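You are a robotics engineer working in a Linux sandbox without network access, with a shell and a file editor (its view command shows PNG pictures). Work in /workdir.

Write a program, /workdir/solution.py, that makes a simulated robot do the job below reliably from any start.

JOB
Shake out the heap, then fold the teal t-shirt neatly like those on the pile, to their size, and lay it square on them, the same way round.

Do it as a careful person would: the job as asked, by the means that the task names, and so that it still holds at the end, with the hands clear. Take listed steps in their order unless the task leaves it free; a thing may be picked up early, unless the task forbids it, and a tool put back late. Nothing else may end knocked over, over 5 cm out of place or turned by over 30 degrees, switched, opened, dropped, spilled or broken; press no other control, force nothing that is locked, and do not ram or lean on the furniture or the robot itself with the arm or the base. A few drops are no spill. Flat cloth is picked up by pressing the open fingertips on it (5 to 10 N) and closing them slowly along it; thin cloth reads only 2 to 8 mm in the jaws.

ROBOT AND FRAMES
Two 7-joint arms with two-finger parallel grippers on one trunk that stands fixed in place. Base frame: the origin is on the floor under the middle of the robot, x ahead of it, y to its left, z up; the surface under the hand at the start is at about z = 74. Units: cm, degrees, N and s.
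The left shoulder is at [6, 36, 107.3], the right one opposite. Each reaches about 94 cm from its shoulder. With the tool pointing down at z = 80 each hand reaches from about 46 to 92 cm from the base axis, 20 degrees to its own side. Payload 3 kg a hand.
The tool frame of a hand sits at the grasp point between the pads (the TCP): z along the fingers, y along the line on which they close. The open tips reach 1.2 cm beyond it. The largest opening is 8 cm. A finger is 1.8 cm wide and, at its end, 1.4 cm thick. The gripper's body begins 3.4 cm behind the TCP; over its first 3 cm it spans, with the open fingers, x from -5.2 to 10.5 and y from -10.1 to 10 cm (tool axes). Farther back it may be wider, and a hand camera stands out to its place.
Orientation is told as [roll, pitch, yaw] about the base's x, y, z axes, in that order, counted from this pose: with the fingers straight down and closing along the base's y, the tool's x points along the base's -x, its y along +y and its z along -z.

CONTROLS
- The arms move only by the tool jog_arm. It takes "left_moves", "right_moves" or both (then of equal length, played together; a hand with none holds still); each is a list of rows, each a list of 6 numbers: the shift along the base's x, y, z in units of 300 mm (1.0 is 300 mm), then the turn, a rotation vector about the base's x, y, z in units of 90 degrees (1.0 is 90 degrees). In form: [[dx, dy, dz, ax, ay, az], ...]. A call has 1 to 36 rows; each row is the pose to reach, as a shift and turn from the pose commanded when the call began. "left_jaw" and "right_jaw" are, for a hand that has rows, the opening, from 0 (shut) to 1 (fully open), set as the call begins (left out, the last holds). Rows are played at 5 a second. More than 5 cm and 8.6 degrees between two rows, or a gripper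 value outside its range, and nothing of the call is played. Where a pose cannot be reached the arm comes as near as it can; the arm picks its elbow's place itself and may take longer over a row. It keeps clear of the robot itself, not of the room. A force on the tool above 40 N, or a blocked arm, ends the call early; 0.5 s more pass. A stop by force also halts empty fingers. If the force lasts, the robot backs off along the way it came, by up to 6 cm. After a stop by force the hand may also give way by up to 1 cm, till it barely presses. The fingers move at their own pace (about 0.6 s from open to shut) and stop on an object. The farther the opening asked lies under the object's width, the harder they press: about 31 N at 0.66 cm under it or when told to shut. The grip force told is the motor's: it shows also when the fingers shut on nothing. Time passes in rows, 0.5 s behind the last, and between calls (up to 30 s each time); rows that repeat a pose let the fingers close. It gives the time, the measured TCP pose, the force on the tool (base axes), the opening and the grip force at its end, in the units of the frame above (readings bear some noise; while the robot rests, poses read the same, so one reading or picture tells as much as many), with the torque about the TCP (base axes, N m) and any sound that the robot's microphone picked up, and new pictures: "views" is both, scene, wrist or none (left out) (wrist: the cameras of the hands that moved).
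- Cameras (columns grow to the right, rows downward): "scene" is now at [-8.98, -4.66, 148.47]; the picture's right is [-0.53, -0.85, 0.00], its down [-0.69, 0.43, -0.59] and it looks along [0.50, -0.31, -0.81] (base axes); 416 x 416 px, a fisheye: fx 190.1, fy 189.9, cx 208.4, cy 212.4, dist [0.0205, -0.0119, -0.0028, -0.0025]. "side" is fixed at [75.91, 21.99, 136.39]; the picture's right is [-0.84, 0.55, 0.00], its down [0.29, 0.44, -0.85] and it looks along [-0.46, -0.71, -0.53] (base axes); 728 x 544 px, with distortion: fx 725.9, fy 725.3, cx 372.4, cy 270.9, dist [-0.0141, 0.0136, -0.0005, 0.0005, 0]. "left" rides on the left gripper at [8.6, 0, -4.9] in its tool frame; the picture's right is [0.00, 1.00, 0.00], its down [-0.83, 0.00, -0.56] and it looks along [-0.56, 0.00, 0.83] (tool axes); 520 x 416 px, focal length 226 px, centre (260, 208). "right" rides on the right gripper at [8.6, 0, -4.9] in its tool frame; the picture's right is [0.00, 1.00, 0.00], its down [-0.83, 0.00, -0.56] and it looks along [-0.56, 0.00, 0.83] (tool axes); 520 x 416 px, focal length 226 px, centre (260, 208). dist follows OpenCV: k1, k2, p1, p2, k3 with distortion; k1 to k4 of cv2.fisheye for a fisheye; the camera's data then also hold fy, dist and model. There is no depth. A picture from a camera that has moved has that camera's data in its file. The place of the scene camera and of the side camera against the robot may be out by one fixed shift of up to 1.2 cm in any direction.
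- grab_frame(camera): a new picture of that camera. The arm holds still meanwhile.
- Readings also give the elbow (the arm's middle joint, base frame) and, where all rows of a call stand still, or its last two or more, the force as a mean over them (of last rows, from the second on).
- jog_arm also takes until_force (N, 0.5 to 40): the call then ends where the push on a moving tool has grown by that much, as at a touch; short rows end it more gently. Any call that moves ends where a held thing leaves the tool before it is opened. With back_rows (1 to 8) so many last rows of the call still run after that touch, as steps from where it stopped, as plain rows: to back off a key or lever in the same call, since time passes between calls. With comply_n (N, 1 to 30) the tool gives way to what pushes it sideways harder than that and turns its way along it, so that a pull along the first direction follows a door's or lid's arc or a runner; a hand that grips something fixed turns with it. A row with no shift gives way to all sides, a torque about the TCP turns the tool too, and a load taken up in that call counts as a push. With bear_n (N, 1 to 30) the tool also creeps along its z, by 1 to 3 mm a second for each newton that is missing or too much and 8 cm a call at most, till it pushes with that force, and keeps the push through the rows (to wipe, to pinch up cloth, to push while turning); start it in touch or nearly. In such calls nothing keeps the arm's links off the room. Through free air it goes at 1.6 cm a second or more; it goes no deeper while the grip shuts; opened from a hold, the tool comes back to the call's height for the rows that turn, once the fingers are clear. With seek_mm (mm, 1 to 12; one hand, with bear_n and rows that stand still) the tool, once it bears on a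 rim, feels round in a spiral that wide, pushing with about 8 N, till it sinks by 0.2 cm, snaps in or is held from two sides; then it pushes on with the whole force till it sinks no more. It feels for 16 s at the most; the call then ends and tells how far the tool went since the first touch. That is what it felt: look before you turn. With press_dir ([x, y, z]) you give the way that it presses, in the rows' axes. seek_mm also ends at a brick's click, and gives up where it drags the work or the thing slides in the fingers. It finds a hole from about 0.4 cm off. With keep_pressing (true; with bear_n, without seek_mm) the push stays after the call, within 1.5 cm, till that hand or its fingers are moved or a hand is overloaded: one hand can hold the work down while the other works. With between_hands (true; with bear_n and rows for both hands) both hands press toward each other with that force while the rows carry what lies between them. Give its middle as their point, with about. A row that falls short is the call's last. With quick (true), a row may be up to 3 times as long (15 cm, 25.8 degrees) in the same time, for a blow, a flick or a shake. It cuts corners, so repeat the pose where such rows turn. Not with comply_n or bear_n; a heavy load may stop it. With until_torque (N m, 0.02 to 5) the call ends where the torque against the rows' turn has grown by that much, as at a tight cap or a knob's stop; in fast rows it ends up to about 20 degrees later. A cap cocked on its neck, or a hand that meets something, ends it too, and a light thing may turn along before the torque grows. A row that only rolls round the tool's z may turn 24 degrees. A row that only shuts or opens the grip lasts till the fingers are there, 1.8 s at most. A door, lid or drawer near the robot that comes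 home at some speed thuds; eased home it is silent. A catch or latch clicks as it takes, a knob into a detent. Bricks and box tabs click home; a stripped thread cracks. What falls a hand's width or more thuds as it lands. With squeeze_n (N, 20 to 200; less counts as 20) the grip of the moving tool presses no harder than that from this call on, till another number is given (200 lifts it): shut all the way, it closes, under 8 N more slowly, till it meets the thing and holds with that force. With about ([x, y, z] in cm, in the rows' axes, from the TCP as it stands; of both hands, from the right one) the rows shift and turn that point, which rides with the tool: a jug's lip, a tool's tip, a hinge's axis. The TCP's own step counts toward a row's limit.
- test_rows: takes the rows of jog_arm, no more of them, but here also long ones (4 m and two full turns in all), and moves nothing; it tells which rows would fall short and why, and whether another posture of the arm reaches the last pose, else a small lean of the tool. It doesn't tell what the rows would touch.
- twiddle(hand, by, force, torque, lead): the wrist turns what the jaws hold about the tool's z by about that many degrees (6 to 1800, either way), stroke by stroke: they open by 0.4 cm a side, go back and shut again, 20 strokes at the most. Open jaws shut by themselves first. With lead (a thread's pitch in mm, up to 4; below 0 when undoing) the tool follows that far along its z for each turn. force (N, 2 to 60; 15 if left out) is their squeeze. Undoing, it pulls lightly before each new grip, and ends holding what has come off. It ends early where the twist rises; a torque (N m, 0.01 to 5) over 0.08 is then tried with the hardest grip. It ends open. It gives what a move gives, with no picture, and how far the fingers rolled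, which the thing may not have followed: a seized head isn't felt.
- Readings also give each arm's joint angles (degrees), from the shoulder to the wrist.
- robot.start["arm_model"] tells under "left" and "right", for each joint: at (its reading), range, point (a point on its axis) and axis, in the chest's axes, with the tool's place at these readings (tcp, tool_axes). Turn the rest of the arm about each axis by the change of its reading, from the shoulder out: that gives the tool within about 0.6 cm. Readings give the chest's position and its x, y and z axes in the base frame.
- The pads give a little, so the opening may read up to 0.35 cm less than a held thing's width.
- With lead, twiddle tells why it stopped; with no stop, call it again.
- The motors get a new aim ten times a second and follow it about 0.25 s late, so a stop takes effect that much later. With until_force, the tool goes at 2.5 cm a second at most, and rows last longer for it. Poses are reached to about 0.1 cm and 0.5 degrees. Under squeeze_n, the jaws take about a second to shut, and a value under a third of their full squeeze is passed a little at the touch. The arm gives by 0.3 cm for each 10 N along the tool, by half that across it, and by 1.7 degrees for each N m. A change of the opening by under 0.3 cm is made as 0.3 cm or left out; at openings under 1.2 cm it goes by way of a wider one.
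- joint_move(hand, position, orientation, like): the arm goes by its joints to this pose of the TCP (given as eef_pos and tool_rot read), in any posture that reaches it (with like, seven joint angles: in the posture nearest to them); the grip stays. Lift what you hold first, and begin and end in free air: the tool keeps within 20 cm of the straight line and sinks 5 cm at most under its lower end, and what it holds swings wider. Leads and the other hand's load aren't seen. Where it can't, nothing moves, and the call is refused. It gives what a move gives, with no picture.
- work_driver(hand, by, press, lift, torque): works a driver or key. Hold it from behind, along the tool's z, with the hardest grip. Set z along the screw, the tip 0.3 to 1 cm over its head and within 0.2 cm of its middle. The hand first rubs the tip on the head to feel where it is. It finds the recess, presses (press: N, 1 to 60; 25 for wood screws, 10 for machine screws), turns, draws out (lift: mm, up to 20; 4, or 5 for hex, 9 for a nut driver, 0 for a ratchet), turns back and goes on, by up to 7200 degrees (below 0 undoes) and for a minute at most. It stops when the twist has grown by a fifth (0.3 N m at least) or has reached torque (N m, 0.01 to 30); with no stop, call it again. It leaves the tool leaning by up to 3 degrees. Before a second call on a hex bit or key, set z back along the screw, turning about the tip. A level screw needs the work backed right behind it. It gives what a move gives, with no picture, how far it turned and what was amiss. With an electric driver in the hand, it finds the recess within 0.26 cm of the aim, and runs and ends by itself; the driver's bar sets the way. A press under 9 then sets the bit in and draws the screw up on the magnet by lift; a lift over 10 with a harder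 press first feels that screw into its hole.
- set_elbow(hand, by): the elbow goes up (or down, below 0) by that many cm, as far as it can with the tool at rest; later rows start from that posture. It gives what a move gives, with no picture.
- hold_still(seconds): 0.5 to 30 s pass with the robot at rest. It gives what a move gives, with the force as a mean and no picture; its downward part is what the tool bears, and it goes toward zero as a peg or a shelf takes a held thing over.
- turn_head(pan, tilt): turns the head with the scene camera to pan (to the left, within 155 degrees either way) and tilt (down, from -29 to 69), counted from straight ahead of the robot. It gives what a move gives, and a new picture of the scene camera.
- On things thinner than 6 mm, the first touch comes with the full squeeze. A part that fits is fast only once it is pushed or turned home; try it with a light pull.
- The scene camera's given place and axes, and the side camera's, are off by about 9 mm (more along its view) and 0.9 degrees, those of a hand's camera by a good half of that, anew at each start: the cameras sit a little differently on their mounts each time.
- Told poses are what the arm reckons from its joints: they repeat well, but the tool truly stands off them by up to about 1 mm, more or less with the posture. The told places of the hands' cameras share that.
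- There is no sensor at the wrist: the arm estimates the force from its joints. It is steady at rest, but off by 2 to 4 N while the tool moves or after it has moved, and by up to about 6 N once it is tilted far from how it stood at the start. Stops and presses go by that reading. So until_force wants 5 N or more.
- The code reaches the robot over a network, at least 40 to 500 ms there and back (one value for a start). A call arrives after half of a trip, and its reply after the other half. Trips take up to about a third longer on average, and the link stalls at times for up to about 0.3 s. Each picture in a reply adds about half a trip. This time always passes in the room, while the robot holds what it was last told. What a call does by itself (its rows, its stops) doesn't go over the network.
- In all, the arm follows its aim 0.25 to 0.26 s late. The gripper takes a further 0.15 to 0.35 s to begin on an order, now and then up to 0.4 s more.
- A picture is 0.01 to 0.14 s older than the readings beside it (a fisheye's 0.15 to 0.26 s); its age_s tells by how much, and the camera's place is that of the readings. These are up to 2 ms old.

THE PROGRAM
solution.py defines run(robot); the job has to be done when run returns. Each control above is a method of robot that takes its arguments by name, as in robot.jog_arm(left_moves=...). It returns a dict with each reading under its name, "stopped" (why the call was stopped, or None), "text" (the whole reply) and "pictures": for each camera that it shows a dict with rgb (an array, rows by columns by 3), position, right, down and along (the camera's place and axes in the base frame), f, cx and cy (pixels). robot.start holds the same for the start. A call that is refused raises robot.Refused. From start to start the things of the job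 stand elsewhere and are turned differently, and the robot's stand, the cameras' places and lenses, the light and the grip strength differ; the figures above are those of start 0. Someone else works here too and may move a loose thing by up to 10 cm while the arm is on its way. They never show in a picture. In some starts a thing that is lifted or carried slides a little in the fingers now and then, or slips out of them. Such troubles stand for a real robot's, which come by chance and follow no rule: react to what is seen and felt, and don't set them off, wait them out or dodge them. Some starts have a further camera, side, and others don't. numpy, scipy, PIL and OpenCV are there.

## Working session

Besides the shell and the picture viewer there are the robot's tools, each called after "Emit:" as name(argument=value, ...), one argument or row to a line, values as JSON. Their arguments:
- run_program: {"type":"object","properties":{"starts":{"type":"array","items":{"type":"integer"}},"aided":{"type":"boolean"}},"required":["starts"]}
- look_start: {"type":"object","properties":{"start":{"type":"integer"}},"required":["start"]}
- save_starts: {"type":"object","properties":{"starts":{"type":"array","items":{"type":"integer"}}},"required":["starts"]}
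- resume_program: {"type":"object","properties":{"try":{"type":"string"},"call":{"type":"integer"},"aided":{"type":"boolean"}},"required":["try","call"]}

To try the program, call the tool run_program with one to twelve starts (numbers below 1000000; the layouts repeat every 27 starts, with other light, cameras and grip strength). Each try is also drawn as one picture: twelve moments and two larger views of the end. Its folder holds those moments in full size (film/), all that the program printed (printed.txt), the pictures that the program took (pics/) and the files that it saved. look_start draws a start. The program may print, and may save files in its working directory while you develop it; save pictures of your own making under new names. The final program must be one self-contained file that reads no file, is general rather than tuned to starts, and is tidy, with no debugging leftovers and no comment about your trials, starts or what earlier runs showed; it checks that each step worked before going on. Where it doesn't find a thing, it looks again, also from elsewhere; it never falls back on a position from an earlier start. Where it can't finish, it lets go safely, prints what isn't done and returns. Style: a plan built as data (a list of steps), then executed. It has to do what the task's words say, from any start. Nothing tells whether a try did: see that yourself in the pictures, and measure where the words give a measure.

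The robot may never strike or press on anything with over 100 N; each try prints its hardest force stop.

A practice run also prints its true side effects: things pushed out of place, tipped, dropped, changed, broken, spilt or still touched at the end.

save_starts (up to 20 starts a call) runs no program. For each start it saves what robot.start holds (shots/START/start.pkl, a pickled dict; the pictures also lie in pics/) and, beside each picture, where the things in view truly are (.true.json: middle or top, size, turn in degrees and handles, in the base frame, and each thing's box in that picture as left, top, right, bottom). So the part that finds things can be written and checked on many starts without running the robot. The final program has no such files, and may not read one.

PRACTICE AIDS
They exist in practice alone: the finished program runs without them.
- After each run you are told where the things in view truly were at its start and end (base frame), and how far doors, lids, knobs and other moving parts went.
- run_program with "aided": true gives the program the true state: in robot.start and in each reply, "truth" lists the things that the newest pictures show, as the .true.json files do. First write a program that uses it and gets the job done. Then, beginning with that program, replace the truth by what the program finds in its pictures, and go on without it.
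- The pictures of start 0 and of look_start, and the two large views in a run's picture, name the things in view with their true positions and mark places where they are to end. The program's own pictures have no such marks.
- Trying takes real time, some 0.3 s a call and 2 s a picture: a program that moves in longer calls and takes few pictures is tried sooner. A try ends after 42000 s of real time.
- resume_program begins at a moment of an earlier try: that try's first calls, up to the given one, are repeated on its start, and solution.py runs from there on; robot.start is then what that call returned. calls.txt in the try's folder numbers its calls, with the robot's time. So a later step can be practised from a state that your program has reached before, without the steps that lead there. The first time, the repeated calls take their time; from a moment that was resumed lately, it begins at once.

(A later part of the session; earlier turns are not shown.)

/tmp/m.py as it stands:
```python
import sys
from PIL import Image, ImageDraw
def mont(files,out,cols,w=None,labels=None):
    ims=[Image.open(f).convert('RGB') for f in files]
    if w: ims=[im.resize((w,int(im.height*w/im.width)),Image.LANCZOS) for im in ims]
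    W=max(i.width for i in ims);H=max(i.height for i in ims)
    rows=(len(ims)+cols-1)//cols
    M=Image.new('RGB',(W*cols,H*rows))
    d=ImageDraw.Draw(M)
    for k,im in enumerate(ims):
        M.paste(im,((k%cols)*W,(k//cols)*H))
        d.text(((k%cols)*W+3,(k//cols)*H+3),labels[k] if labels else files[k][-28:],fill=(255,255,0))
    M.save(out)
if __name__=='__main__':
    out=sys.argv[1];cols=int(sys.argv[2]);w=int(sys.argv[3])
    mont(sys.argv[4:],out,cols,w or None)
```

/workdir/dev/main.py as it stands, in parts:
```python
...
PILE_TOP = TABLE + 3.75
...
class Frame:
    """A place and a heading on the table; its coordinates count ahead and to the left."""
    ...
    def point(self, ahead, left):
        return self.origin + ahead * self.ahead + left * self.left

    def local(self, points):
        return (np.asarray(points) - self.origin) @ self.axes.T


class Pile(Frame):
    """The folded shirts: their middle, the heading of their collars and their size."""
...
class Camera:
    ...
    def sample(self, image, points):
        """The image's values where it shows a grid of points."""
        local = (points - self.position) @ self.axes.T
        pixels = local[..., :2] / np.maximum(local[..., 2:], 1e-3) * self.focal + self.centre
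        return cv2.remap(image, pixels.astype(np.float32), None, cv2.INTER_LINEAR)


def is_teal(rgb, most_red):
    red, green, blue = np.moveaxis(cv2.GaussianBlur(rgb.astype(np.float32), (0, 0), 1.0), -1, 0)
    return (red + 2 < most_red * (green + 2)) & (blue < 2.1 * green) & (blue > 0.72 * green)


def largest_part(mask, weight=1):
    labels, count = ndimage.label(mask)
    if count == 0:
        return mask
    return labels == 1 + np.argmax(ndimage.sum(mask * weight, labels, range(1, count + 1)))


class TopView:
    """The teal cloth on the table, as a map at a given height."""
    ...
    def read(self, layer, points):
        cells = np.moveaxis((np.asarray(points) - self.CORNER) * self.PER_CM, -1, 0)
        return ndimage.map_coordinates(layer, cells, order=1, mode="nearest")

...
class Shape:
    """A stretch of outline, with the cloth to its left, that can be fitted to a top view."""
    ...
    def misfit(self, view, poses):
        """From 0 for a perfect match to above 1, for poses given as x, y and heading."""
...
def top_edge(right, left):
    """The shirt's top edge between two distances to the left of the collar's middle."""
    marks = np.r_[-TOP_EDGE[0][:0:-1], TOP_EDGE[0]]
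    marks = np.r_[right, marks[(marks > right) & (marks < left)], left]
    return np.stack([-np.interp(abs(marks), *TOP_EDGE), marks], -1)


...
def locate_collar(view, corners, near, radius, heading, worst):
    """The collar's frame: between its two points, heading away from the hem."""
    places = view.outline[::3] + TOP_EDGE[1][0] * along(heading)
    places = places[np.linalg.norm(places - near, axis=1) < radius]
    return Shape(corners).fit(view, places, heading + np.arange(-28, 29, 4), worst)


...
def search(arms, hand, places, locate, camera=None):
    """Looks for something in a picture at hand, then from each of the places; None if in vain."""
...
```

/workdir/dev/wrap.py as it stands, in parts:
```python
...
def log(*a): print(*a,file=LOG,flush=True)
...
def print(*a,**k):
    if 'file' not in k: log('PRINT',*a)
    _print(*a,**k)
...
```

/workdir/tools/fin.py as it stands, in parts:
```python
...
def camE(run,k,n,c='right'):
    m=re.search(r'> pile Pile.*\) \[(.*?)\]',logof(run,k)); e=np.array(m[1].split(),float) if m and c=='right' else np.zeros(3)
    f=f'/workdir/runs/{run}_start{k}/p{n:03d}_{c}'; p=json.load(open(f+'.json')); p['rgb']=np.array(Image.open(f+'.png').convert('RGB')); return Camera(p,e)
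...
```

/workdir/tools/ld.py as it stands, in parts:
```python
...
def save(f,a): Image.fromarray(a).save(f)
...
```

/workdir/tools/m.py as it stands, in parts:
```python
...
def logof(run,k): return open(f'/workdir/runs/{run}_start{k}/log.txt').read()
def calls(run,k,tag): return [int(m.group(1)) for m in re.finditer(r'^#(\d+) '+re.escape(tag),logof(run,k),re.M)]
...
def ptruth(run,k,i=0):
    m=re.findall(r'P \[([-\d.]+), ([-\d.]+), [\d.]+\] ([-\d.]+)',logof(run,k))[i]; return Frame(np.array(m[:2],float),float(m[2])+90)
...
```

View /tmp/n05.png

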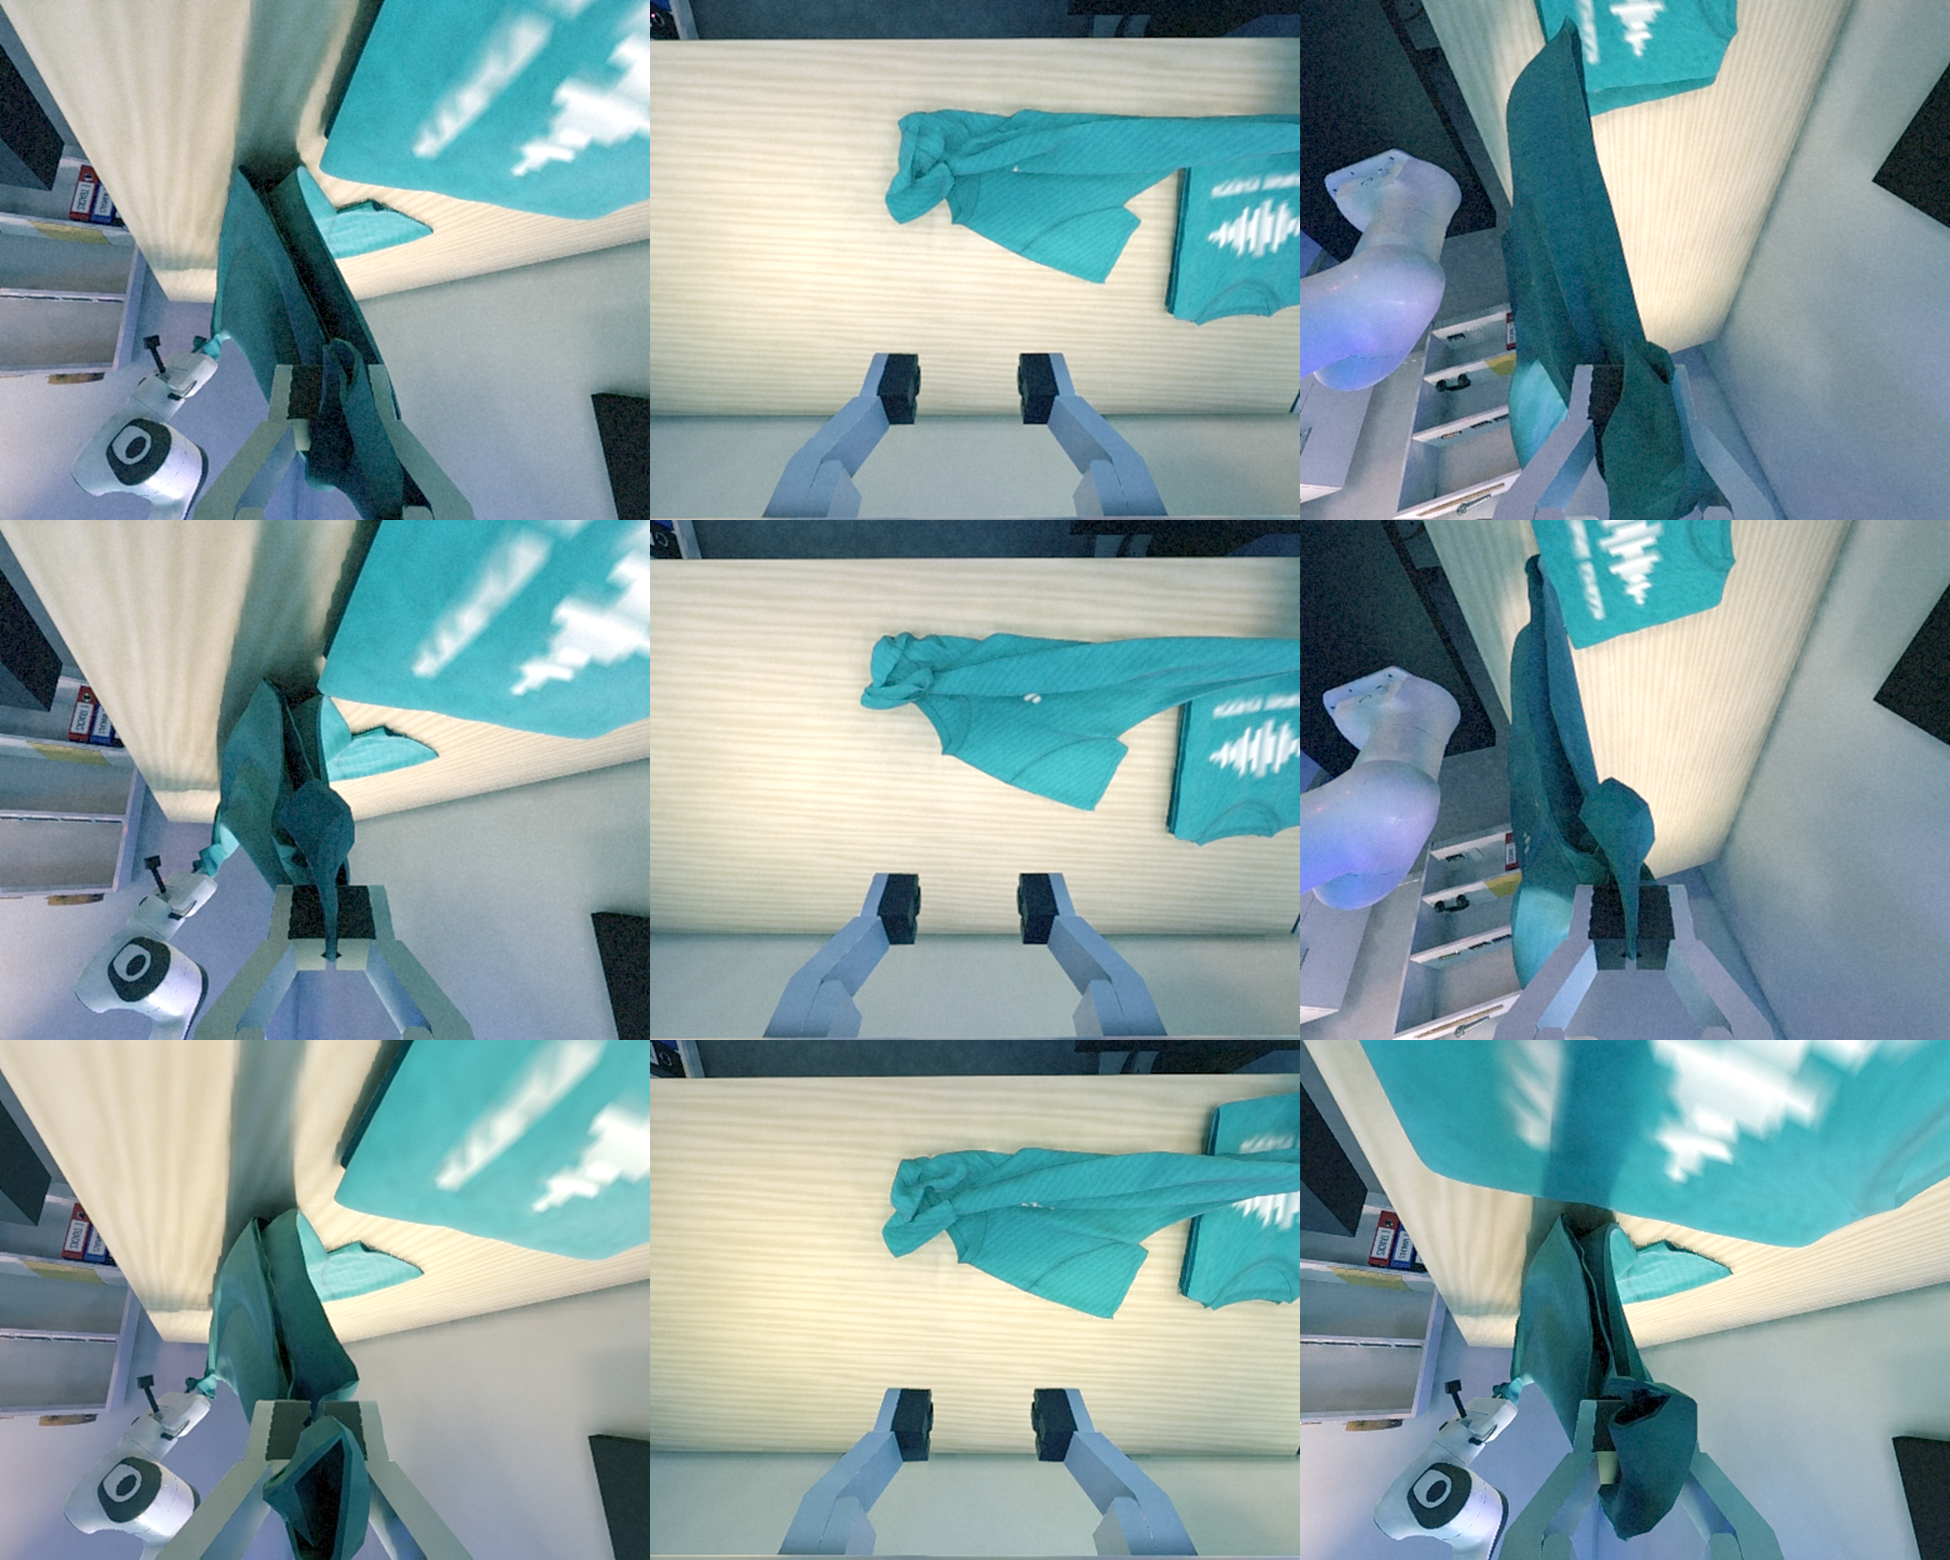

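```bash
cd /workdir/runs && python - <<'E'
from PIL import Image
import numpy as np
fs=[f'031_start{k}/p034_{c}.png' for k in (7,19,4,18) for c in ('left','right','scene')]
ims=[]
for f in fs:
    a=np.array(Image.open(f).convert('RGB')).astype(float); a=(255*(a/np.percentile(a,99)).clip(0,1)**.7).astype(np.uint8); ims.append(np.array(Image.fromarray(a).resize((520,416),Image.LANCZOS)))
Image.fromarray(np.vstack([np.hstack(ims[i:i+3]) for i in (0,3,6,9)])).save('/tmp/n06.png')
E
for k in 23 17; do grep -E "^#(3[0-9]|40) " 031_start$k/log.txt | sed 's/F\[[^]]*\]//g' | cut -c1-150;  grep "locate_chest" 031_start$k/log.txt; done; grep -h "pinch<lift_by_side:shut" 031_start*/log.txt | sed 's/F\[[^]]*\]//g'
```

```text
#30 look_down<fold_across t=101.8 w=180  | l [36.0, 13.99, 110.06]  o3.6 | r [60.21, -38.54, 120.03]  o3.6
#31 pinch<lift_by_side t=105.2 w=37  | l [44.72, -17.04, 80.48]  o8.0 | r [42.65, -39.98, 76.6]  o8.0
#32 pinch<lift_by_side:press t=107.5 w=128  | l [44.78, -17.02, 79.66]  o8.0 | r [42.69, -39.93, 75.69]  o8.0
#33 pinch<lift_by_side:shut t=113.2 w=407  | l [44.74, -17.05, 79.62]  o0.74 | r [42.7, -39.92, 75.69]  o0.5
#34 pinch<lift_by_side t=115.4 w=116  | l [44.77, -17.06, 79.61]  o0.74 | r [42.79, -38.25, 76.75]  o8.0
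#35 pinch<lift_by_side:press t=117.7 w=157  | l [44.76, -17.06, 79.61]  o0.74 | r [42.73, -38.27, 75.66]  o8.0
#36 pinch<lift_by_side:shut t=120.6 w=219  | l [44.76, -17.06, 79.61]  o0.74 | r [42.88, -38.26, 75.7]  o0.78
#37 lift_by_side t=127.0 w=457  | l [42.88, -23.0, 128.55]  o0.68 | r [65.11, -20.86, 128.58]  o0.71
#38 lay_on_pile t=131.2 w=282  | l [40.45, 1.85, 103.82]  o0.68 | r [62.65, 4.08, 103.91]  o0.71
#39 lay_on_pile t=135.0 w=280  | l [43.48, -25.02, 81.11]  o0.68 | r [64.97, -22.79, 81.0]  o0.71
#40 look_down<lay_on_pile t=140.8 w=231  | l [31.95, 24.0, 111.97]  o3.56 | r [59.29, -13.79, 118.03]  o3.63
  > locate_chest ['([ 55.6 -72.3],-92.9)', True]
  > locate_chest ['([ 56. -51.],-94.5)', True]
#30 fold_across t=108.9 w=243  | l [40.9, -11.44, 81.32]  o0.43 | r [76.85, -14.54, 81.33]  o0.76
#31 look_down<fold_across t=114.0 w=193  | l [36.0, 13.95, 110.02]  o3.64 | r [61.84, -34.05, 120.01]  o3.64
#32 pinch<lift_by_side t=117.4 w=43  | l [46.54, -12.51, 80.44]  o7.99 | r [43.73, -38.1, 76.62]  o7.96
#33 pinch<lift_by_side:press t=119.8 w=129  | l [46.63, -12.58, 79.72]  o7.99 | r [43.7, -38.07, 75.74]  o7.96
#34 pinch<lift_by_side:shut t=125.5 w=403  | l [46.67, -12.73, 79.68]  o0.79 | r [43.79, -38.02, 75.57]  o0.47
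#35 pinch<lift_by_side t=127.8 w=153  | l [46.67, -12.73, 79.67]  o0.79 | r [43.84, -36.35, 76.67]  o7.99
#36 pinch<lift_by_side:press t=130.1 w=145  | l [46.67, -12.72, 79.68]  o0.79 | r [43.95, -36.22, 75.59]  o7.99
#37 pinch<lift_by_side:shut t=135.8 w=444  | l [46.67, -12.73, 79.68]  o0.79 | r [43.99, -36.23, 75.61]  o0.65
#38 lift_by_side t=141.7 w=321  | l [41.36, -17.29, 128.51]  o0.72 | r [65.84, -21.3, 128.61]  o0.61
#39 lay_on_pile t=146.0 w=154  | l [45.3, 7.25, 103.2]  o0.72 | r [69.76, 3.45, 103.25]  o0.61
#40 lay_on_pile t=149.9 w=106  | l [41.6, -18.85, 81.15]  o0.72 | r [65.34, -22.58, 80.96]  o0.61
  > locate_chest ['([ 59.8 -67.3],-88.9)', True]
  > locate_chest ['([ 56.9 -46.1],-94.6)', True]
#33 pinch<lift_by_side:shut t=108.7 w=425  | l [45.93, -14.87, 79.68]  o0.82 | r [42.85, -37.34, 75.8]  o0.75
#33 pinch<lift_by_side:shut t=106.5 w=263  | l [45.8, -11.6, 79.72]  o0.84 | r [42.92, -34.12, 75.76]  o0.73
#33 pinch<lift_by_side:shut t=119.1 w=398  | l [45.25, -18.11, 79.62]  o0.81 | r [43.02, -41.52, 75.72]  o0.72
#34 pinch<lift_by_side:shut t=125.5 w=403  | l [46.67, -12.73, 79.68]  o0.79 | r [43.79, -38.02, 75.57]  o0.47
#37 pinch<lift_by_side:shut t=135.8 w=444  | l [46.67, -12.73, 79.68]  o0.79 | r [43.99, -36.23, 75.61]  o0.65
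#33 pinch<lift_by_side:shut t=131.7 w=423  | l [45.37, -10.32, 79.66]  o0.72 | r [42.21, -31.65, 75.7]  o0.73
#33 pinch<lift_by_side:shut t=107.8 w=424  | l [45.68, -19.91, 79.67]  o0.7 | r [43.94, -42.09, 75.79]  o0.78
#33 pinch<lift_by_side:shut t=112.9 w=438  | l [45.94, -16.46, 79.74]  o0.86 | r [43.02, -39.26, 75.9]  o0.7
#33 pinch<lift_by_side:shut t=108.6 w=374  | l [44.99, -11.02, 79.72]  o0.65 | r [41.96, -32.84, 75.68]  o0.8
#33 pinch<lift_by_side:shut t=113.2 w=407  | l [44.74, -17.05, 79.62]  o0.74 | r [42.7, -39.92, 75.69]  o0.5
#36 pinch<lift_by_side:shut t=120.6 w=219  | l [44.76, -17.06, 79.61]  o0.74 | r [42.88, -38.26, 75.7]  o0.78
#33 pinch<lift_by_side:shut t=111.6 w=420  | l [45.42, -14.46, 79.65]  o0.84 | r [42.01, -38.28, 75.8]  o0.7
#33 pinch<lift_by_side:shut t=102.2 w=217  | l [45.52, -18.97, 79.57]  o0.66 | r [44.23, -41.68, 75.64]  o0.82
#33 pinch<lift_by_side:shut t=112.3 w=458  | l [45.61, -17.53, 79.68]  o0.7 | r [43.24, -40.55, 75.71]  o0.66
```

View /tmp/n06.png

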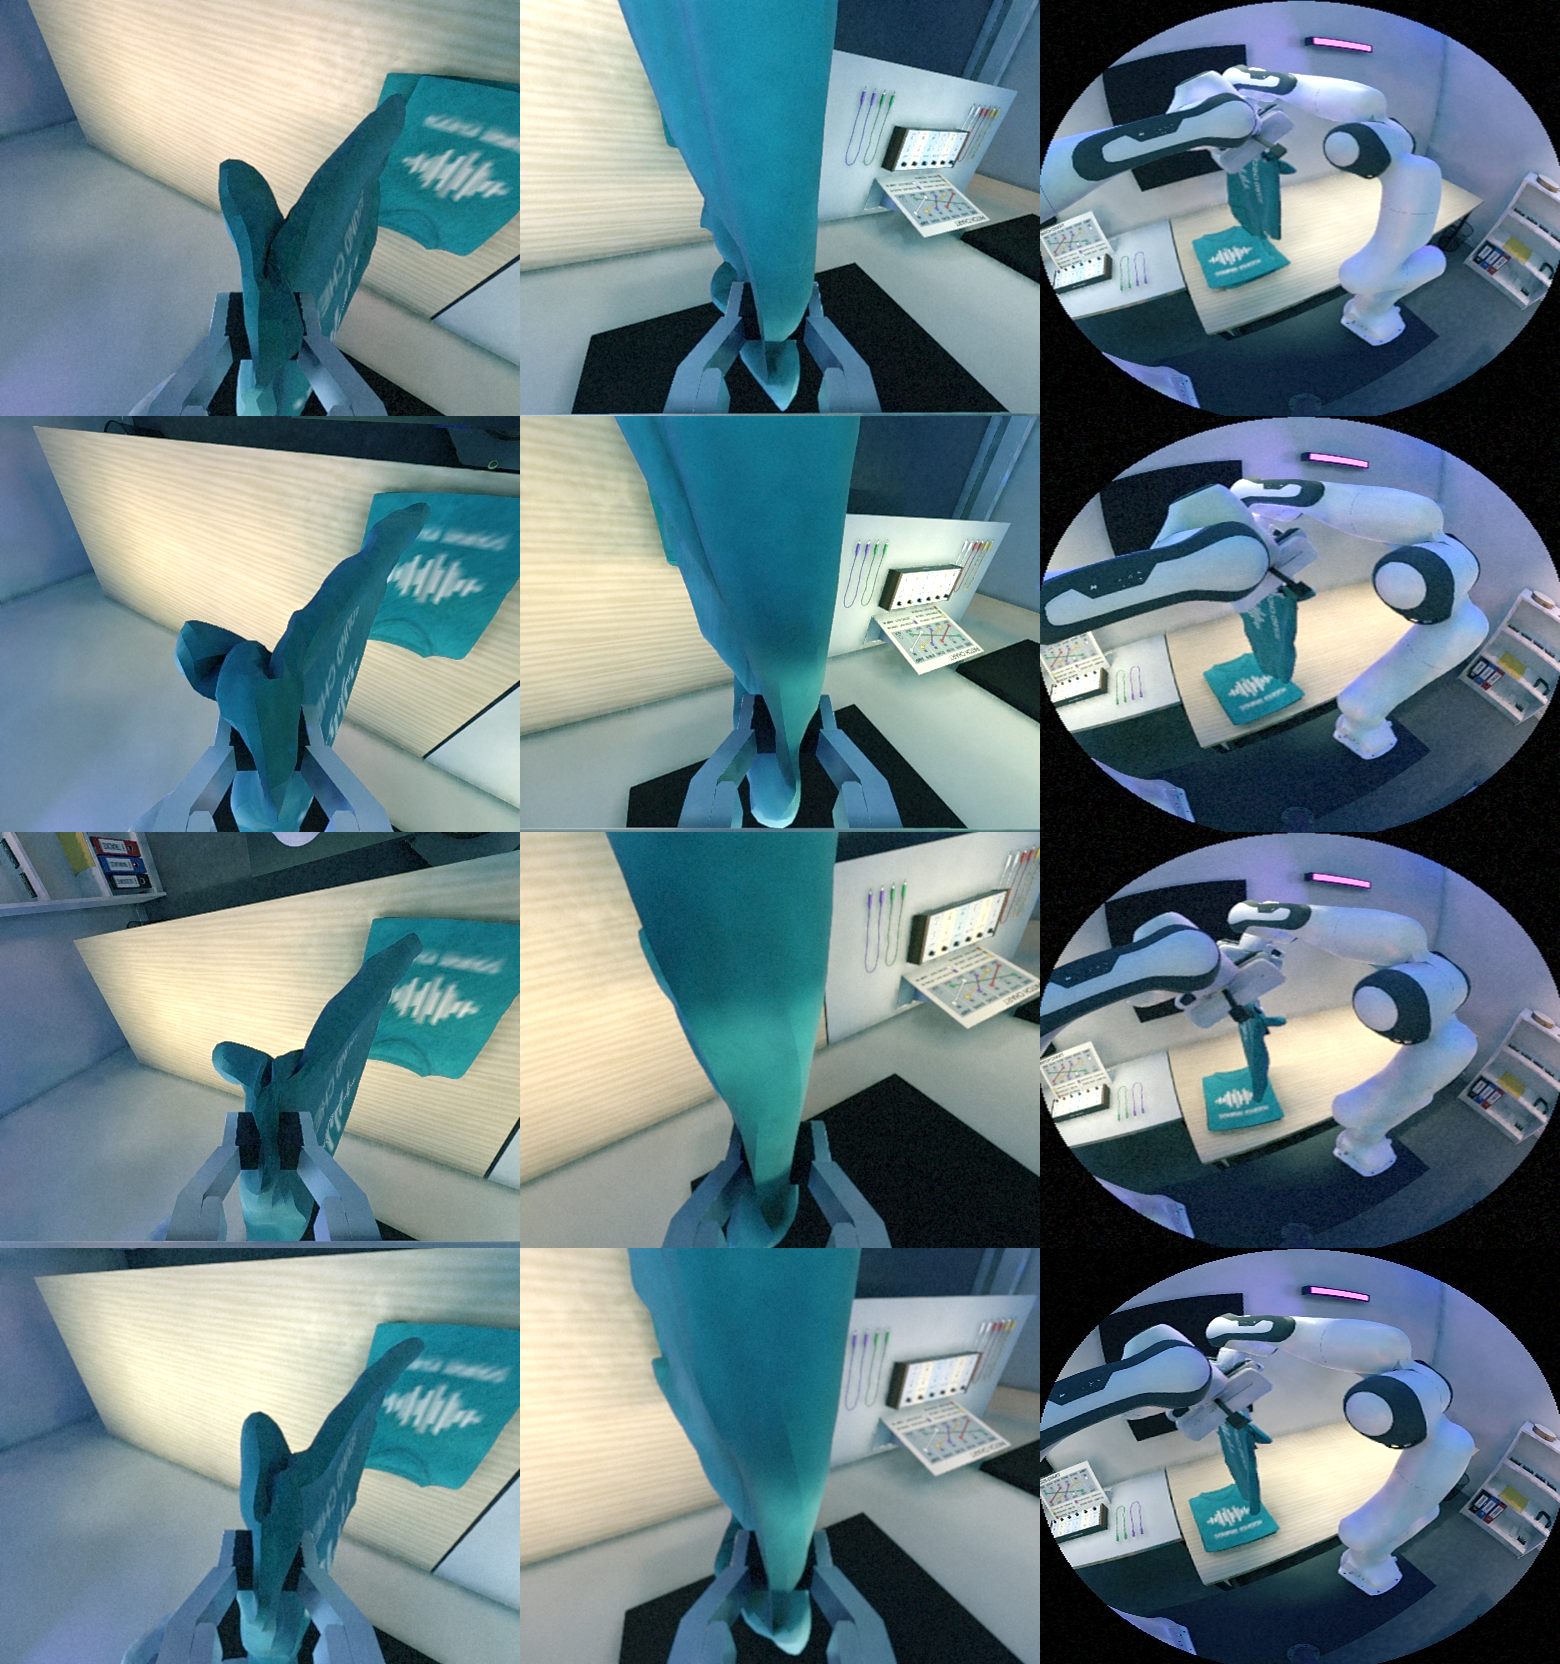

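```bash
cd /workdir && cat tools/m.py | head -40; cat > tools/t_reloc.py <<'E'
exec(open('/workdir/tools/fin.py').read().split("if __name__")[0])
import glob
def redness(camera, frame, reach):
    grid = np.mgrid[-reach:reach:0.25, -reach:reach:0.25].transpose(1, 2, 0) @ frame.axes + frame.origin
    rgb = camera.sample(camera.rgb, np.dstack([grid, np.full(grid.shape[:2], PILE_TOP)])).astype(np.float32)
    return cv2.GaussianBlur(np.clip(rgb[..., 0] / (rgb[..., 1] + 2), 0, 1),(0,0),1)
def reloc(camera,pile,T):
    best=[]
    for turn in np.arange(-24,25):
        frame=Frame(pile.origin,pile.heading+turn)
        sc=cv2.matchTemplate(redness(camera,frame,23),T,cv2.TM_CCOEFF_NORMED)
        best.append((sc.max(),turn,frame.point(*(np.array(np.unravel_index(sc.argmax(),sc.shape))/4-12))))
    return max(best,key=lambda b:b[0])
for d in sorted(glob.glob('/workdir/runs/03[01]_start*')):
    run,k=re.search(r'(\d+)_start(\d+)',d).groups(); k=int(k); L=logof(run,k)
    m=re.search(r'> pile Pile\(\[(.*?)\],(.*?),(.*?),(.*?)\)',L); pile=Pile(np.array(m[1].split(),float),*map(float,m.groups()[1:]))
    T=redness(camE(run,k,3),pile,11); t=ptruth(run,k,-1)
    out=[]
    for n in (1,calls(run,k,'hang_up')[0],calls(run,k,'lift_by_side')[-1]):
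        s,turn,p=reloc(camE(run,k,n,'left'),pile,T); out.append(f'{s:.2f} {turn:3d} {np.round(pile.local(p),1)}'.ljust(24))
    print(run,f'{k:2d}',*out,'truth',np.round(pile.local(t.origin),1),round(t.heading-pile.heading,1))
E
time python tools/t_reloc.py
```

```text
import re,json,sys,glob
from PIL import Image
exec(open('/workdir/dev/main.py').read())
def cam(f):
    p=json.load(open(f+'.json')); p['rgb']=np.array(Image.open(f+'.png').convert('RGB')); return Camera(p)
def logof(run,k): return open(f'/workdir/runs/{run}_start{k}/log.txt').read()
def calls(run,k,tag): return [int(m.group(1)) for m in re.finditer(r'^#(\d+) '+re.escape(tag),logof(run,k),re.M)]
def pic(run,k,n,c='right'): return cam(f'/workdir/runs/{run}_start{k}/p{n:03d}_{c}')
def ptruth(run,k,i=0):
    m=re.findall(r'P \[([-\d.]+), ([-\d.]+), [\d.]+\] ([-\d.]+)',logof(run,k))[i]; return Frame(np.array(m[:2],float),float(m[2])+90)
def vis(t): return Pile(t.point(-.75,.25),t.heading,27.5,35.2)
def truth_after(run,k,n):
    L=logof(run,k); m=re.search(r'T (\[\[.*?\]\]) neck (\[.*?\])',L[L.index(f'#{n} '):]); return np.array(eval(m[1])),np.array(eval(m[2]))
def r1(*a): return [np.round(x,1).tolist() for x in a]
030  0 0.99   0 [-1.   0.2]     0.99   0 [-0.5  1. ]     0.91   1 [-1.3  0.2]     truth [0. 0.] 0.7
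030  1 0.99   1 [-0.2 -0.3]     0.98  -1 [0. 0.]         0.94   1 [-0.2 -0.8]     truth [ 0.1 -0.3] 0.8
030 13 0.99  -1 [0.3 0.2]       0.98  -1 [0.5 0.5]       0.95  -1 [0. 0.]         truth [ 0.2 -0. ] 0.5
030 15 0.99   0 [-0.3 -0.3]     0.97  -1 [-0.2  0.3]     0.92   0 [-0.5 -0.2]     truth [ 0. -0.] 0.4
030 17 0.99  -1 [-0.7  0.5]     0.99  -1 [0. 1.]         0.94   1 [-0.8  0.5]     truth [ 0.1 -0. ] -0.3
030 18 0.99  -1 [-0.5  0.3]     0.99  -1 [0.3 1. ]       0.89   0 [0.  0.5]       truth [ 0.2 -0.1] 0.6
030 19 0.99   0 [-0.5  0.3]     0.98  -1 [-0.2  0.3]     0.93  -1 [-1.   0.3]     truth [ 0.  -0.3] 0.2
030 23 0.98   0 [-1.5 -0.8]     0.98   0 [-1.5  0.7]     0.94   0 [-1.8 -0.2]     truth [-0.1 -0.2] 0.4
030  3 0.99   0 [-0.5 -0.3]     0.99  -1 [-0.5  0.3]     0.96  -1 [-0.3 -0.2]     truth [ 0. -0.] 0.3
030  4 0.99   0 [-0.   0.5]     0.98   0 [0.5 0.5]       0.91   1 [0.2 0.3]       truth [ 0.2 -0.1] 0.8
030  7 0.99   0 [-1.   0.3]     0.98   0 [-0.5  1. ]     0.86   0 [-1.5  0.5]     truth [ 0.  -0.1] 0.8
030  9 0.99   0 [-0.5  0.3]     0.98  -1 [0.  0.7]       0.90  -2 [-0.5  0. ]     truth [ 0.1 -0.2] 0.9
031  1 0.99   1 [-0.2 -0.3]     0.98   0 [-0.   0.2]     0.91   0 [-0.5 -0.8]     truth [ 0.1 -0.2] 0.8
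031 13 0.99   0 [-0.   0.2]     0.99  -1 [0.5 0.5]       0.94  -1 [0. 0.]         truth [ 0.1 -0.1] 0.5
031 15 0.99   0 [-0.2 -0.3]     0.96  -1 [-0.2  0.3]     0.96   0 [-0.5 -0.3]     truth [ 0. -0.] 0.6
031 17 0.99  -1 [-0.7  0.5]     0.98  -1 [0. 1.]         0.93   0 [-0.7  0.5]     truth [ 0. -0.] -0.1
031 18 0.99  -1 [-0.5  0.3]     0.98  -1 [0.3 1. ]       0.95  -2 [-0.2  0.3]     truth [ 0.2 -0.1] 0.6
031 19 0.99   0 [-0.5  0.2]     0.97  -1 [-0.2  0.3]     0.92   1 [-0.8  0.5]     truth [ 0.1 -0.3] 0.3
031  2 0.99  -1 [0.  0.2]       0.98   0 [0.2 0.3]       0.90  -1 [-0.5  0.3]     truth [ 0.1 -0.3] 0.8
031 21 0.99   0 [-1.  -0.5]     0.98  -1 [-0.5  0.8]     0.92   0 [-0.8 -1. ]     truth [ 0.3 -0.2] 0.0
031 23 0.98   0 [-1.5 -0.8]     0.98   0 [-1.5  0.7]     0.92   0 [-1.5 -0. ]     truth [ 0.1 -0.2] 0.2
031  4 0.99   0 [-0.   0.5]     0.98   0 [0.3 0.5]       0.90  -1 [0. 0.]         truth [ 0.1 -0.2] 1.0
031  7 0.99   0 [-1.   0.2]     0.98   0 [-0.2  1. ]     0.96  -9 [0.3 5. ]       truth [1.8 4.4] -8.3
031  9 0.99   0 [-0.5  0.2]     0.97  -1 [0.3 0.7]       0.90  -2 [-0.5  0. ]     truth [ 0.1 -0.2] 0.8
real	0m26.045s
user	0m16.831s
sys	0m3.547s
```

```bash
cd /workdir && cat > tools/t_red.py <<'E'
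exec(open('/workdir/tools/fin.py').read().split("if __name__")[0])
import glob
for d in sorted(glob.glob('/workdir/runs/03[01]_start*')):
    run,k=re.search(r'(\d+)_start(\d+)',d).groups(); k=int(k)
    n=calls(run,k,'look_down')[-1]; c=camE(run,k,n); t=ptruth(run,k,-1)
    s,l=np.meshgrid(np.arange(-10,10,.25),np.arange(-24,24,.25),indexing='ij'); P=t.origin+s[...,None]*t.ahead+l[...,None]*t.left
    rgb=cv2.GaussianBlur(c.sample(c.rgb,np.dstack([P,np.full(s.shape,80)])).astype(np.float32),(0,0),1); r=(rgb[...,0]+2)/(rgb[...,1]+2); b=rgb[...,2]/rgb[...,1]
    cl=(abs(l)>10.5)&(abs(l)<12); sh=(abs(l)>15.5)&(abs(l)<18); tb=l<-21
    print(run,k,'cloth r %.2f..%.2f b %.2f'%(*np.percentile(r[cl],[5,95]),np.median(b[cl])),'shadow r %.2f b %.2f'%(np.percentile(r[sh],3),np.percentile(b[sh],90)),'table r %.2f b %.2f'%(np.median(r[tb]),np.median(b[tb])))
E
python tools/t_red.py; python tools/mid.py 031 /tmp/n07.png 'look_down<fold_across' 75 19 15 9 23 1 4 13 17 18 2 21 7
```

```text
030 0 cloth r 0.18..0.28 b 1.08 shadow r 0.99 b 0.85 table r 1.10 b 0.80
030 1 cloth r 0.12..0.26 b 1.14 shadow r 0.83 b 0.92 table r 1.06 b 0.85
030 13 cloth r 0.13..0.22 b 1.10 shadow r 0.87 b 0.88 table r 1.11 b 0.81
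030 15 cloth r 0.12..0.24 b 1.14 shadow r 0.85 b 0.92 table r 1.10 b 0.82
030 17 cloth r 0.12..0.21 b 1.11 shadow r 0.90 b 0.84 table r 1.09 b 0.79
030 18 cloth r 0.14..0.26 b 1.11 shadow r 0.89 b 0.91 table r 1.10 b 0.81
030 19 cloth r 0.12..0.22 b 1.11 shadow r 0.72 b 0.90 table r 1.07 b 0.78
030 23 cloth r 0.18..0.35 b 1.01 shadow r 1.00 b 0.84 table r 1.08 b 0.76
030 3 cloth r 0.19..0.23 b 1.06 shadow r 1.04 b 0.81 table r 1.10 b 0.80
030 4 cloth r 0.14..0.23 b 1.06 shadow r 0.93 b 0.83 table r 1.11 b 0.78
030 7 cloth r 0.13..0.21 b 1.18 shadow r 0.81 b 0.93 table r 1.07 b 0.85
030 9 cloth r 0.13..0.25 b 1.18 shadow r 0.89 b 0.94 table r 1.09 b 0.87
031 1 cloth r 0.13..0.27 b 1.13 shadow r 0.83 b 0.93 table r 1.06 b 0.85
031 13 cloth r 0.13..0.24 b 1.10 shadow r 0.84 b 0.89 table r 1.11 b 0.81
031 15 cloth r 0.13..0.24 b 1.13 shadow r 0.87 b 0.93 table r 1.10 b 0.82
031 17 cloth r 0.14..0.22 b 1.09 shadow r 0.88 b 0.85 table r 1.09 b 0.79
031 18 cloth r 0.13..0.24 b 1.10 shadow r 0.87 b 0.90 table r 1.10 b 0.81
031 19 cloth r 0.12..0.20 b 1.11 shadow r 0.73 b 0.90 table r 1.07 b 0.78
031 2 cloth r 0.13..0.23 b 1.11 shadow r 0.79 b 0.93 table r 1.08 b 0.81
031 21 cloth r 0.13..0.28 b 1.07 shadow r 0.88 b 0.87 table r 1.09 b 0.79
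031 23 cloth r 0.18..0.39 b 1.01 shadow r 0.41 b 0.92 table r 1.10 b 0.75
031 4 cloth r 0.13..0.24 b 1.05 shadow r 0.93 b 0.83 table r 1.11 b 0.78
031 7 cloth r 0.11..0.80 b 1.16 shadow r 0.19 b 1.12 table r 1.06 b 0.85
031 9 cloth r 0.14..0.24 b 1.19 shadow r 0.88 b 0.96 table r 1.09 b 0.87
19 [[57.5, -53.0], -90.6] neck [-1.2, 0.6] own [[-16.2, 14.5], [-13.8, -20.8], [-13.5, -23.7], [-13.4, 24.5]]
15 [[56.2, -52.7], -93.6] neck [-1.6, 0.4] own [[-16.6, 14.9], [-15.3, -18.3], [-12.2, -23.2], [-13.0, 24.9]]
9 [[56.4, -51.8], -93.7] neck [-1.3, 0.7] own [[-13.9, 17.9], [-13.4, -19.4], [-14.0, -24.2], [-12.3, 21.8]]
23 [[56.0, -51.0], -94.5] neck [-1.4, 0.5] own [[-13.8, 21.2], [-10.3, -23.3], [-13.0, -23.8], [-11.9, 21.9]]
1 [[55.6, -48.9], -94.5] neck [-1.3, 0.5] own [[-16.0, 19.2], [-10.1, -20.3], [-12.5, -23.3], [-12.0, 22.2]]
4 [[54.7, -49.0], -96.8] neck [-1.6, 0.4] own [[-14.9, 18.5], [-10.7, -19.0], [-13.0, -25.2], [-13.1, 26.6]]
13 [[55.7, -44.8], -94.7] neck [-1.6, 0.3] own [[-15.3, 17.0], [-10.5, -21.3], [-12.7, -23.3], [-13.2, 23.9]]
17 [[56.9, -46.1], -94.6] neck [-1.6, 0.7] own [[-11.7, 25.6], [-10.1, -21.3], [-14.2, -23.6], [-11.3, 16.2]]
18 [[54.6, -43.5], -96.7] neck [-1.4, 0.6] own [[-15.6, 16.6], [-7.5, -22.4], [-12.1, -23.0], [-12.4, 24.6]]
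2 [[55.9, -49.5], -95.7] neck [-1.4, 0.6] own [[-11.9, 20.8], [-11.3, -20.5], [-13.1, -22.5], [-14.1, 26.8]]
21 [[54.5, -43.3], -96.7] neck [-1.4, 0.5] own [[-9.4, 24.1], [-4.2, -21.6], [-14.0, -23.6], [-12.0, 27.5]]
7 [[57.9, -52.3], -91.0] neck [-1.4, 0.3] own [[-12.3, 22.2], [-12.0, -22.5], [-12.6, -24.7], [-11.1, 26.0]]
```

```bash
cd /workdir && cat > tools/t_insp.py <<'E'
exec(open('/workdir/tools/fin.py').read().split("if __name__")[0])
import glob
ims=[]
for d in sorted(glob.glob('/workdir/runs/03[01]_start*')):
    run,k=re.search(r'(\d+)_start(\d+)',d).groups(); k=int(k); L=logof(run,k)
    m=re.search(r'> pile Pile\(\[(.*?)\],(.*?),(.*?),(.*?)\)',L); pile=Pile(np.array(m[1].split(),float),*map(float,m.groups()[1:]))
    c=camE(run,k,calls(run,k,'look_down')[-1])
    G=np.mgrid[-26:26:.25,-22:22:.25].transpose(1,2,0); P=G@pile.axes+pile.origin
    rgb=c.sample(c.rgb,np.dstack([P,np.full(G.shape[:2],79.6)])); teal=ndimage.binary_opening(is_teal(rgb,.55)); mask=largest_part(ndimage.binary_fill_holes(teal))
    o=G[mask]; ov=[o[:,0].max()-pile.length/2,-o[:,0].min()-pile.length/2,o[:,1].max()-pile.width/2,-o[:,1].min()-pile.width/2]
    v=TopView(c,PILE_TOP+.6); sh=Shape(top_edge(-12,12)); col=locate_collar(v,top_edge(-12,12),pile.point(pile.length/2,0),6,pile.heading,2)
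    mis=sh.misfit(v,[*col.origin,col.heading])
    g=np.log(cv2.GaussianBlur(rgb[...,1].astype(np.float32),(0,0),1.2)+5); dark=cv2.morphologyEx(g,cv2.MORPH_BLACKHAT,np.ones((9,9)))
    ink=ndimage.binary_dilation(mask&~is_teal(rgb,.42),iterations=7)
    zone=ndimage.binary_erosion(mask,iterations=7)&~ink&(G[...,0]<pile.length/2-11)
    print(run,f'{k:2d}','over',np.round(ov,1),'collar',np.round(pile.local(col.origin)-[pile.length/2,0],1),f'{col.heading-pile.heading:5.1f} mis {mis:.2f}','crease %.3f %.1f %.1f'%(np.percentile(dark[zone],99),(dark[zone]>.08).sum()/16,(dark[zone]>.12).sum()/16))
    im=(255*(rgb/np.percentile(rgb,99)).clip(0,1)**.7).astype(np.uint8); im[zone&(dark>.08)]=(255,0,0); im=cv2.resize(im[::-1,::-1],None,fx=1.4,fy=1.4); cv2.putText(im,f'{run}/{k}',(3,14),0,.5,(0,0,0),1); ims.append(im)
Image.fromarray(np.vstack([np.hstack(ims[i:i+8]) for i in range(0,24,8)])).save('/tmp/n08.png')
E
python tools/t_insp.py
```

```text
030  0 over [ 0.2  0.7 -0.7  0.8] collar [ 0.7 -2.2]   1.6 mis 0.38 crease 0.047 0.0 0.0
030  1 over [-0.9  7.6  7.9  8.1] collar [-0.4  0.8]   3.2 mis 0.28 crease 0.055 0.8 0.1
030 13 over [ 0.1  0.8 -0.6  0.6] collar [0.5 1.4]   3.1 mis 0.27 crease 0.096 6.5 0.3
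030 15 over [0.  0.3 0.3 0.5] collar [ 0.1 -0.6]  -7.2 mis 0.31 crease 0.150 8.9 4.9
030 17 over [-0.7  3.8  0.1 -0.2] collar [-0.5 -0.3]   4.1 mis 0.34 crease 0.051 0.2 0.0
030 18 over [-0.6  5.9 -0.8 -0.5] collar [0.  0.4]   3.1 mis 0.33 crease 0.126 7.9 3.6
030 19 over [-1.   5.5  7.7  0.2] collar [-0.6  0.1]   3.5 mis 0.29 crease 0.081 2.9 0.5
030 23 over [-1.9  1.1  0.5  0. ] collar [-0.8 -0.4]   1.7 mis 0.24 crease 0.242 10.8 8.0
030  3 over [-0.5  1.  -0.7  0.6] collar [-0.1 -1.3]   1.2 mis 0.30 crease 0.049 0.0 0.0
030  4 over [-0.4  1.8  0.4  0.7] collar [ 0.1 -0.8]   3.4 mis 0.31 crease 0.057 0.6 0.0
030  7 over [-0.9 -0.1  0.3  0.8] collar [-0.5 -0.8]   4.0 mis 0.37 crease 0.119 8.7 2.5
030  9 over [-1.7  1.3 -0.5  0.8] collar [-0.8  0.2]   1.3 mis 0.19 crease 0.082 2.9 0.4
031  1 over [-0.2  7.6  7.8  8.1] collar [0.1 0.7]   4.2 mis 0.31 crease 0.068 1.5 0.0
031 13 over [-0.1  1.9 -0.4  1.1] collar [ 0.  -0.6]   4.5 mis 0.34 crease 0.054 0.8 0.0
031 15 over [-1.2  1.8 -0.5  1. ] collar [-0.8 -0.5]   4.3 mis 0.36 crease 0.057 0.1 0.0
031 17 over [-0.5  0.   0.6  2.6] collar [-0.2 -2.7]  -0.4 mis 0.31 crease 0.083 3.2 0.4
031 18 over [-0.   1.2 -0.3  0.2] collar [ 0.2 -1.2]   1.2 mis 0.29 crease 0.047 0.0 0.0
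031 19 over [-0.8  8.   7.7  8. ] collar [-0.3 -0.2]   3.0 mis 0.30 crease 0.063 0.8 0.0
031  2 over [-0.  -0.  -0.2  0.1] collar [ 0.4 -0.7]   0.5 mis 0.32 crease 0.050 0.4 0.0
031 21 over [-0.4  1.1 -0.4  0.1] collar [-0.1  0. ]  -0.1 mis 0.35 crease 0.052 0.1 0.0
031 23 over [-0.7  0.8  0.3  3.5] collar [ 0.2 -2.3]  -1.3 mis 0.24 crease 0.085 2.8 0.7
031  4 over [ 0.1  0.6 -0.4  0.6] collar [ 0.4 -0.6]   1.1 mis 0.30 crease 0.056 0.4 0.0
031  7 over [0.2 0.2 4.8 0.5] collar [ 0.4 -0.7]  -5.2 mis 0.31 crease 0.195 24.1 17.7
031  9 over [0.3 1.6 0.1 0.3] collar [ 0.6 -0.1]   3.5 mis 0.31 crease 0.056 0.1 0.0
```

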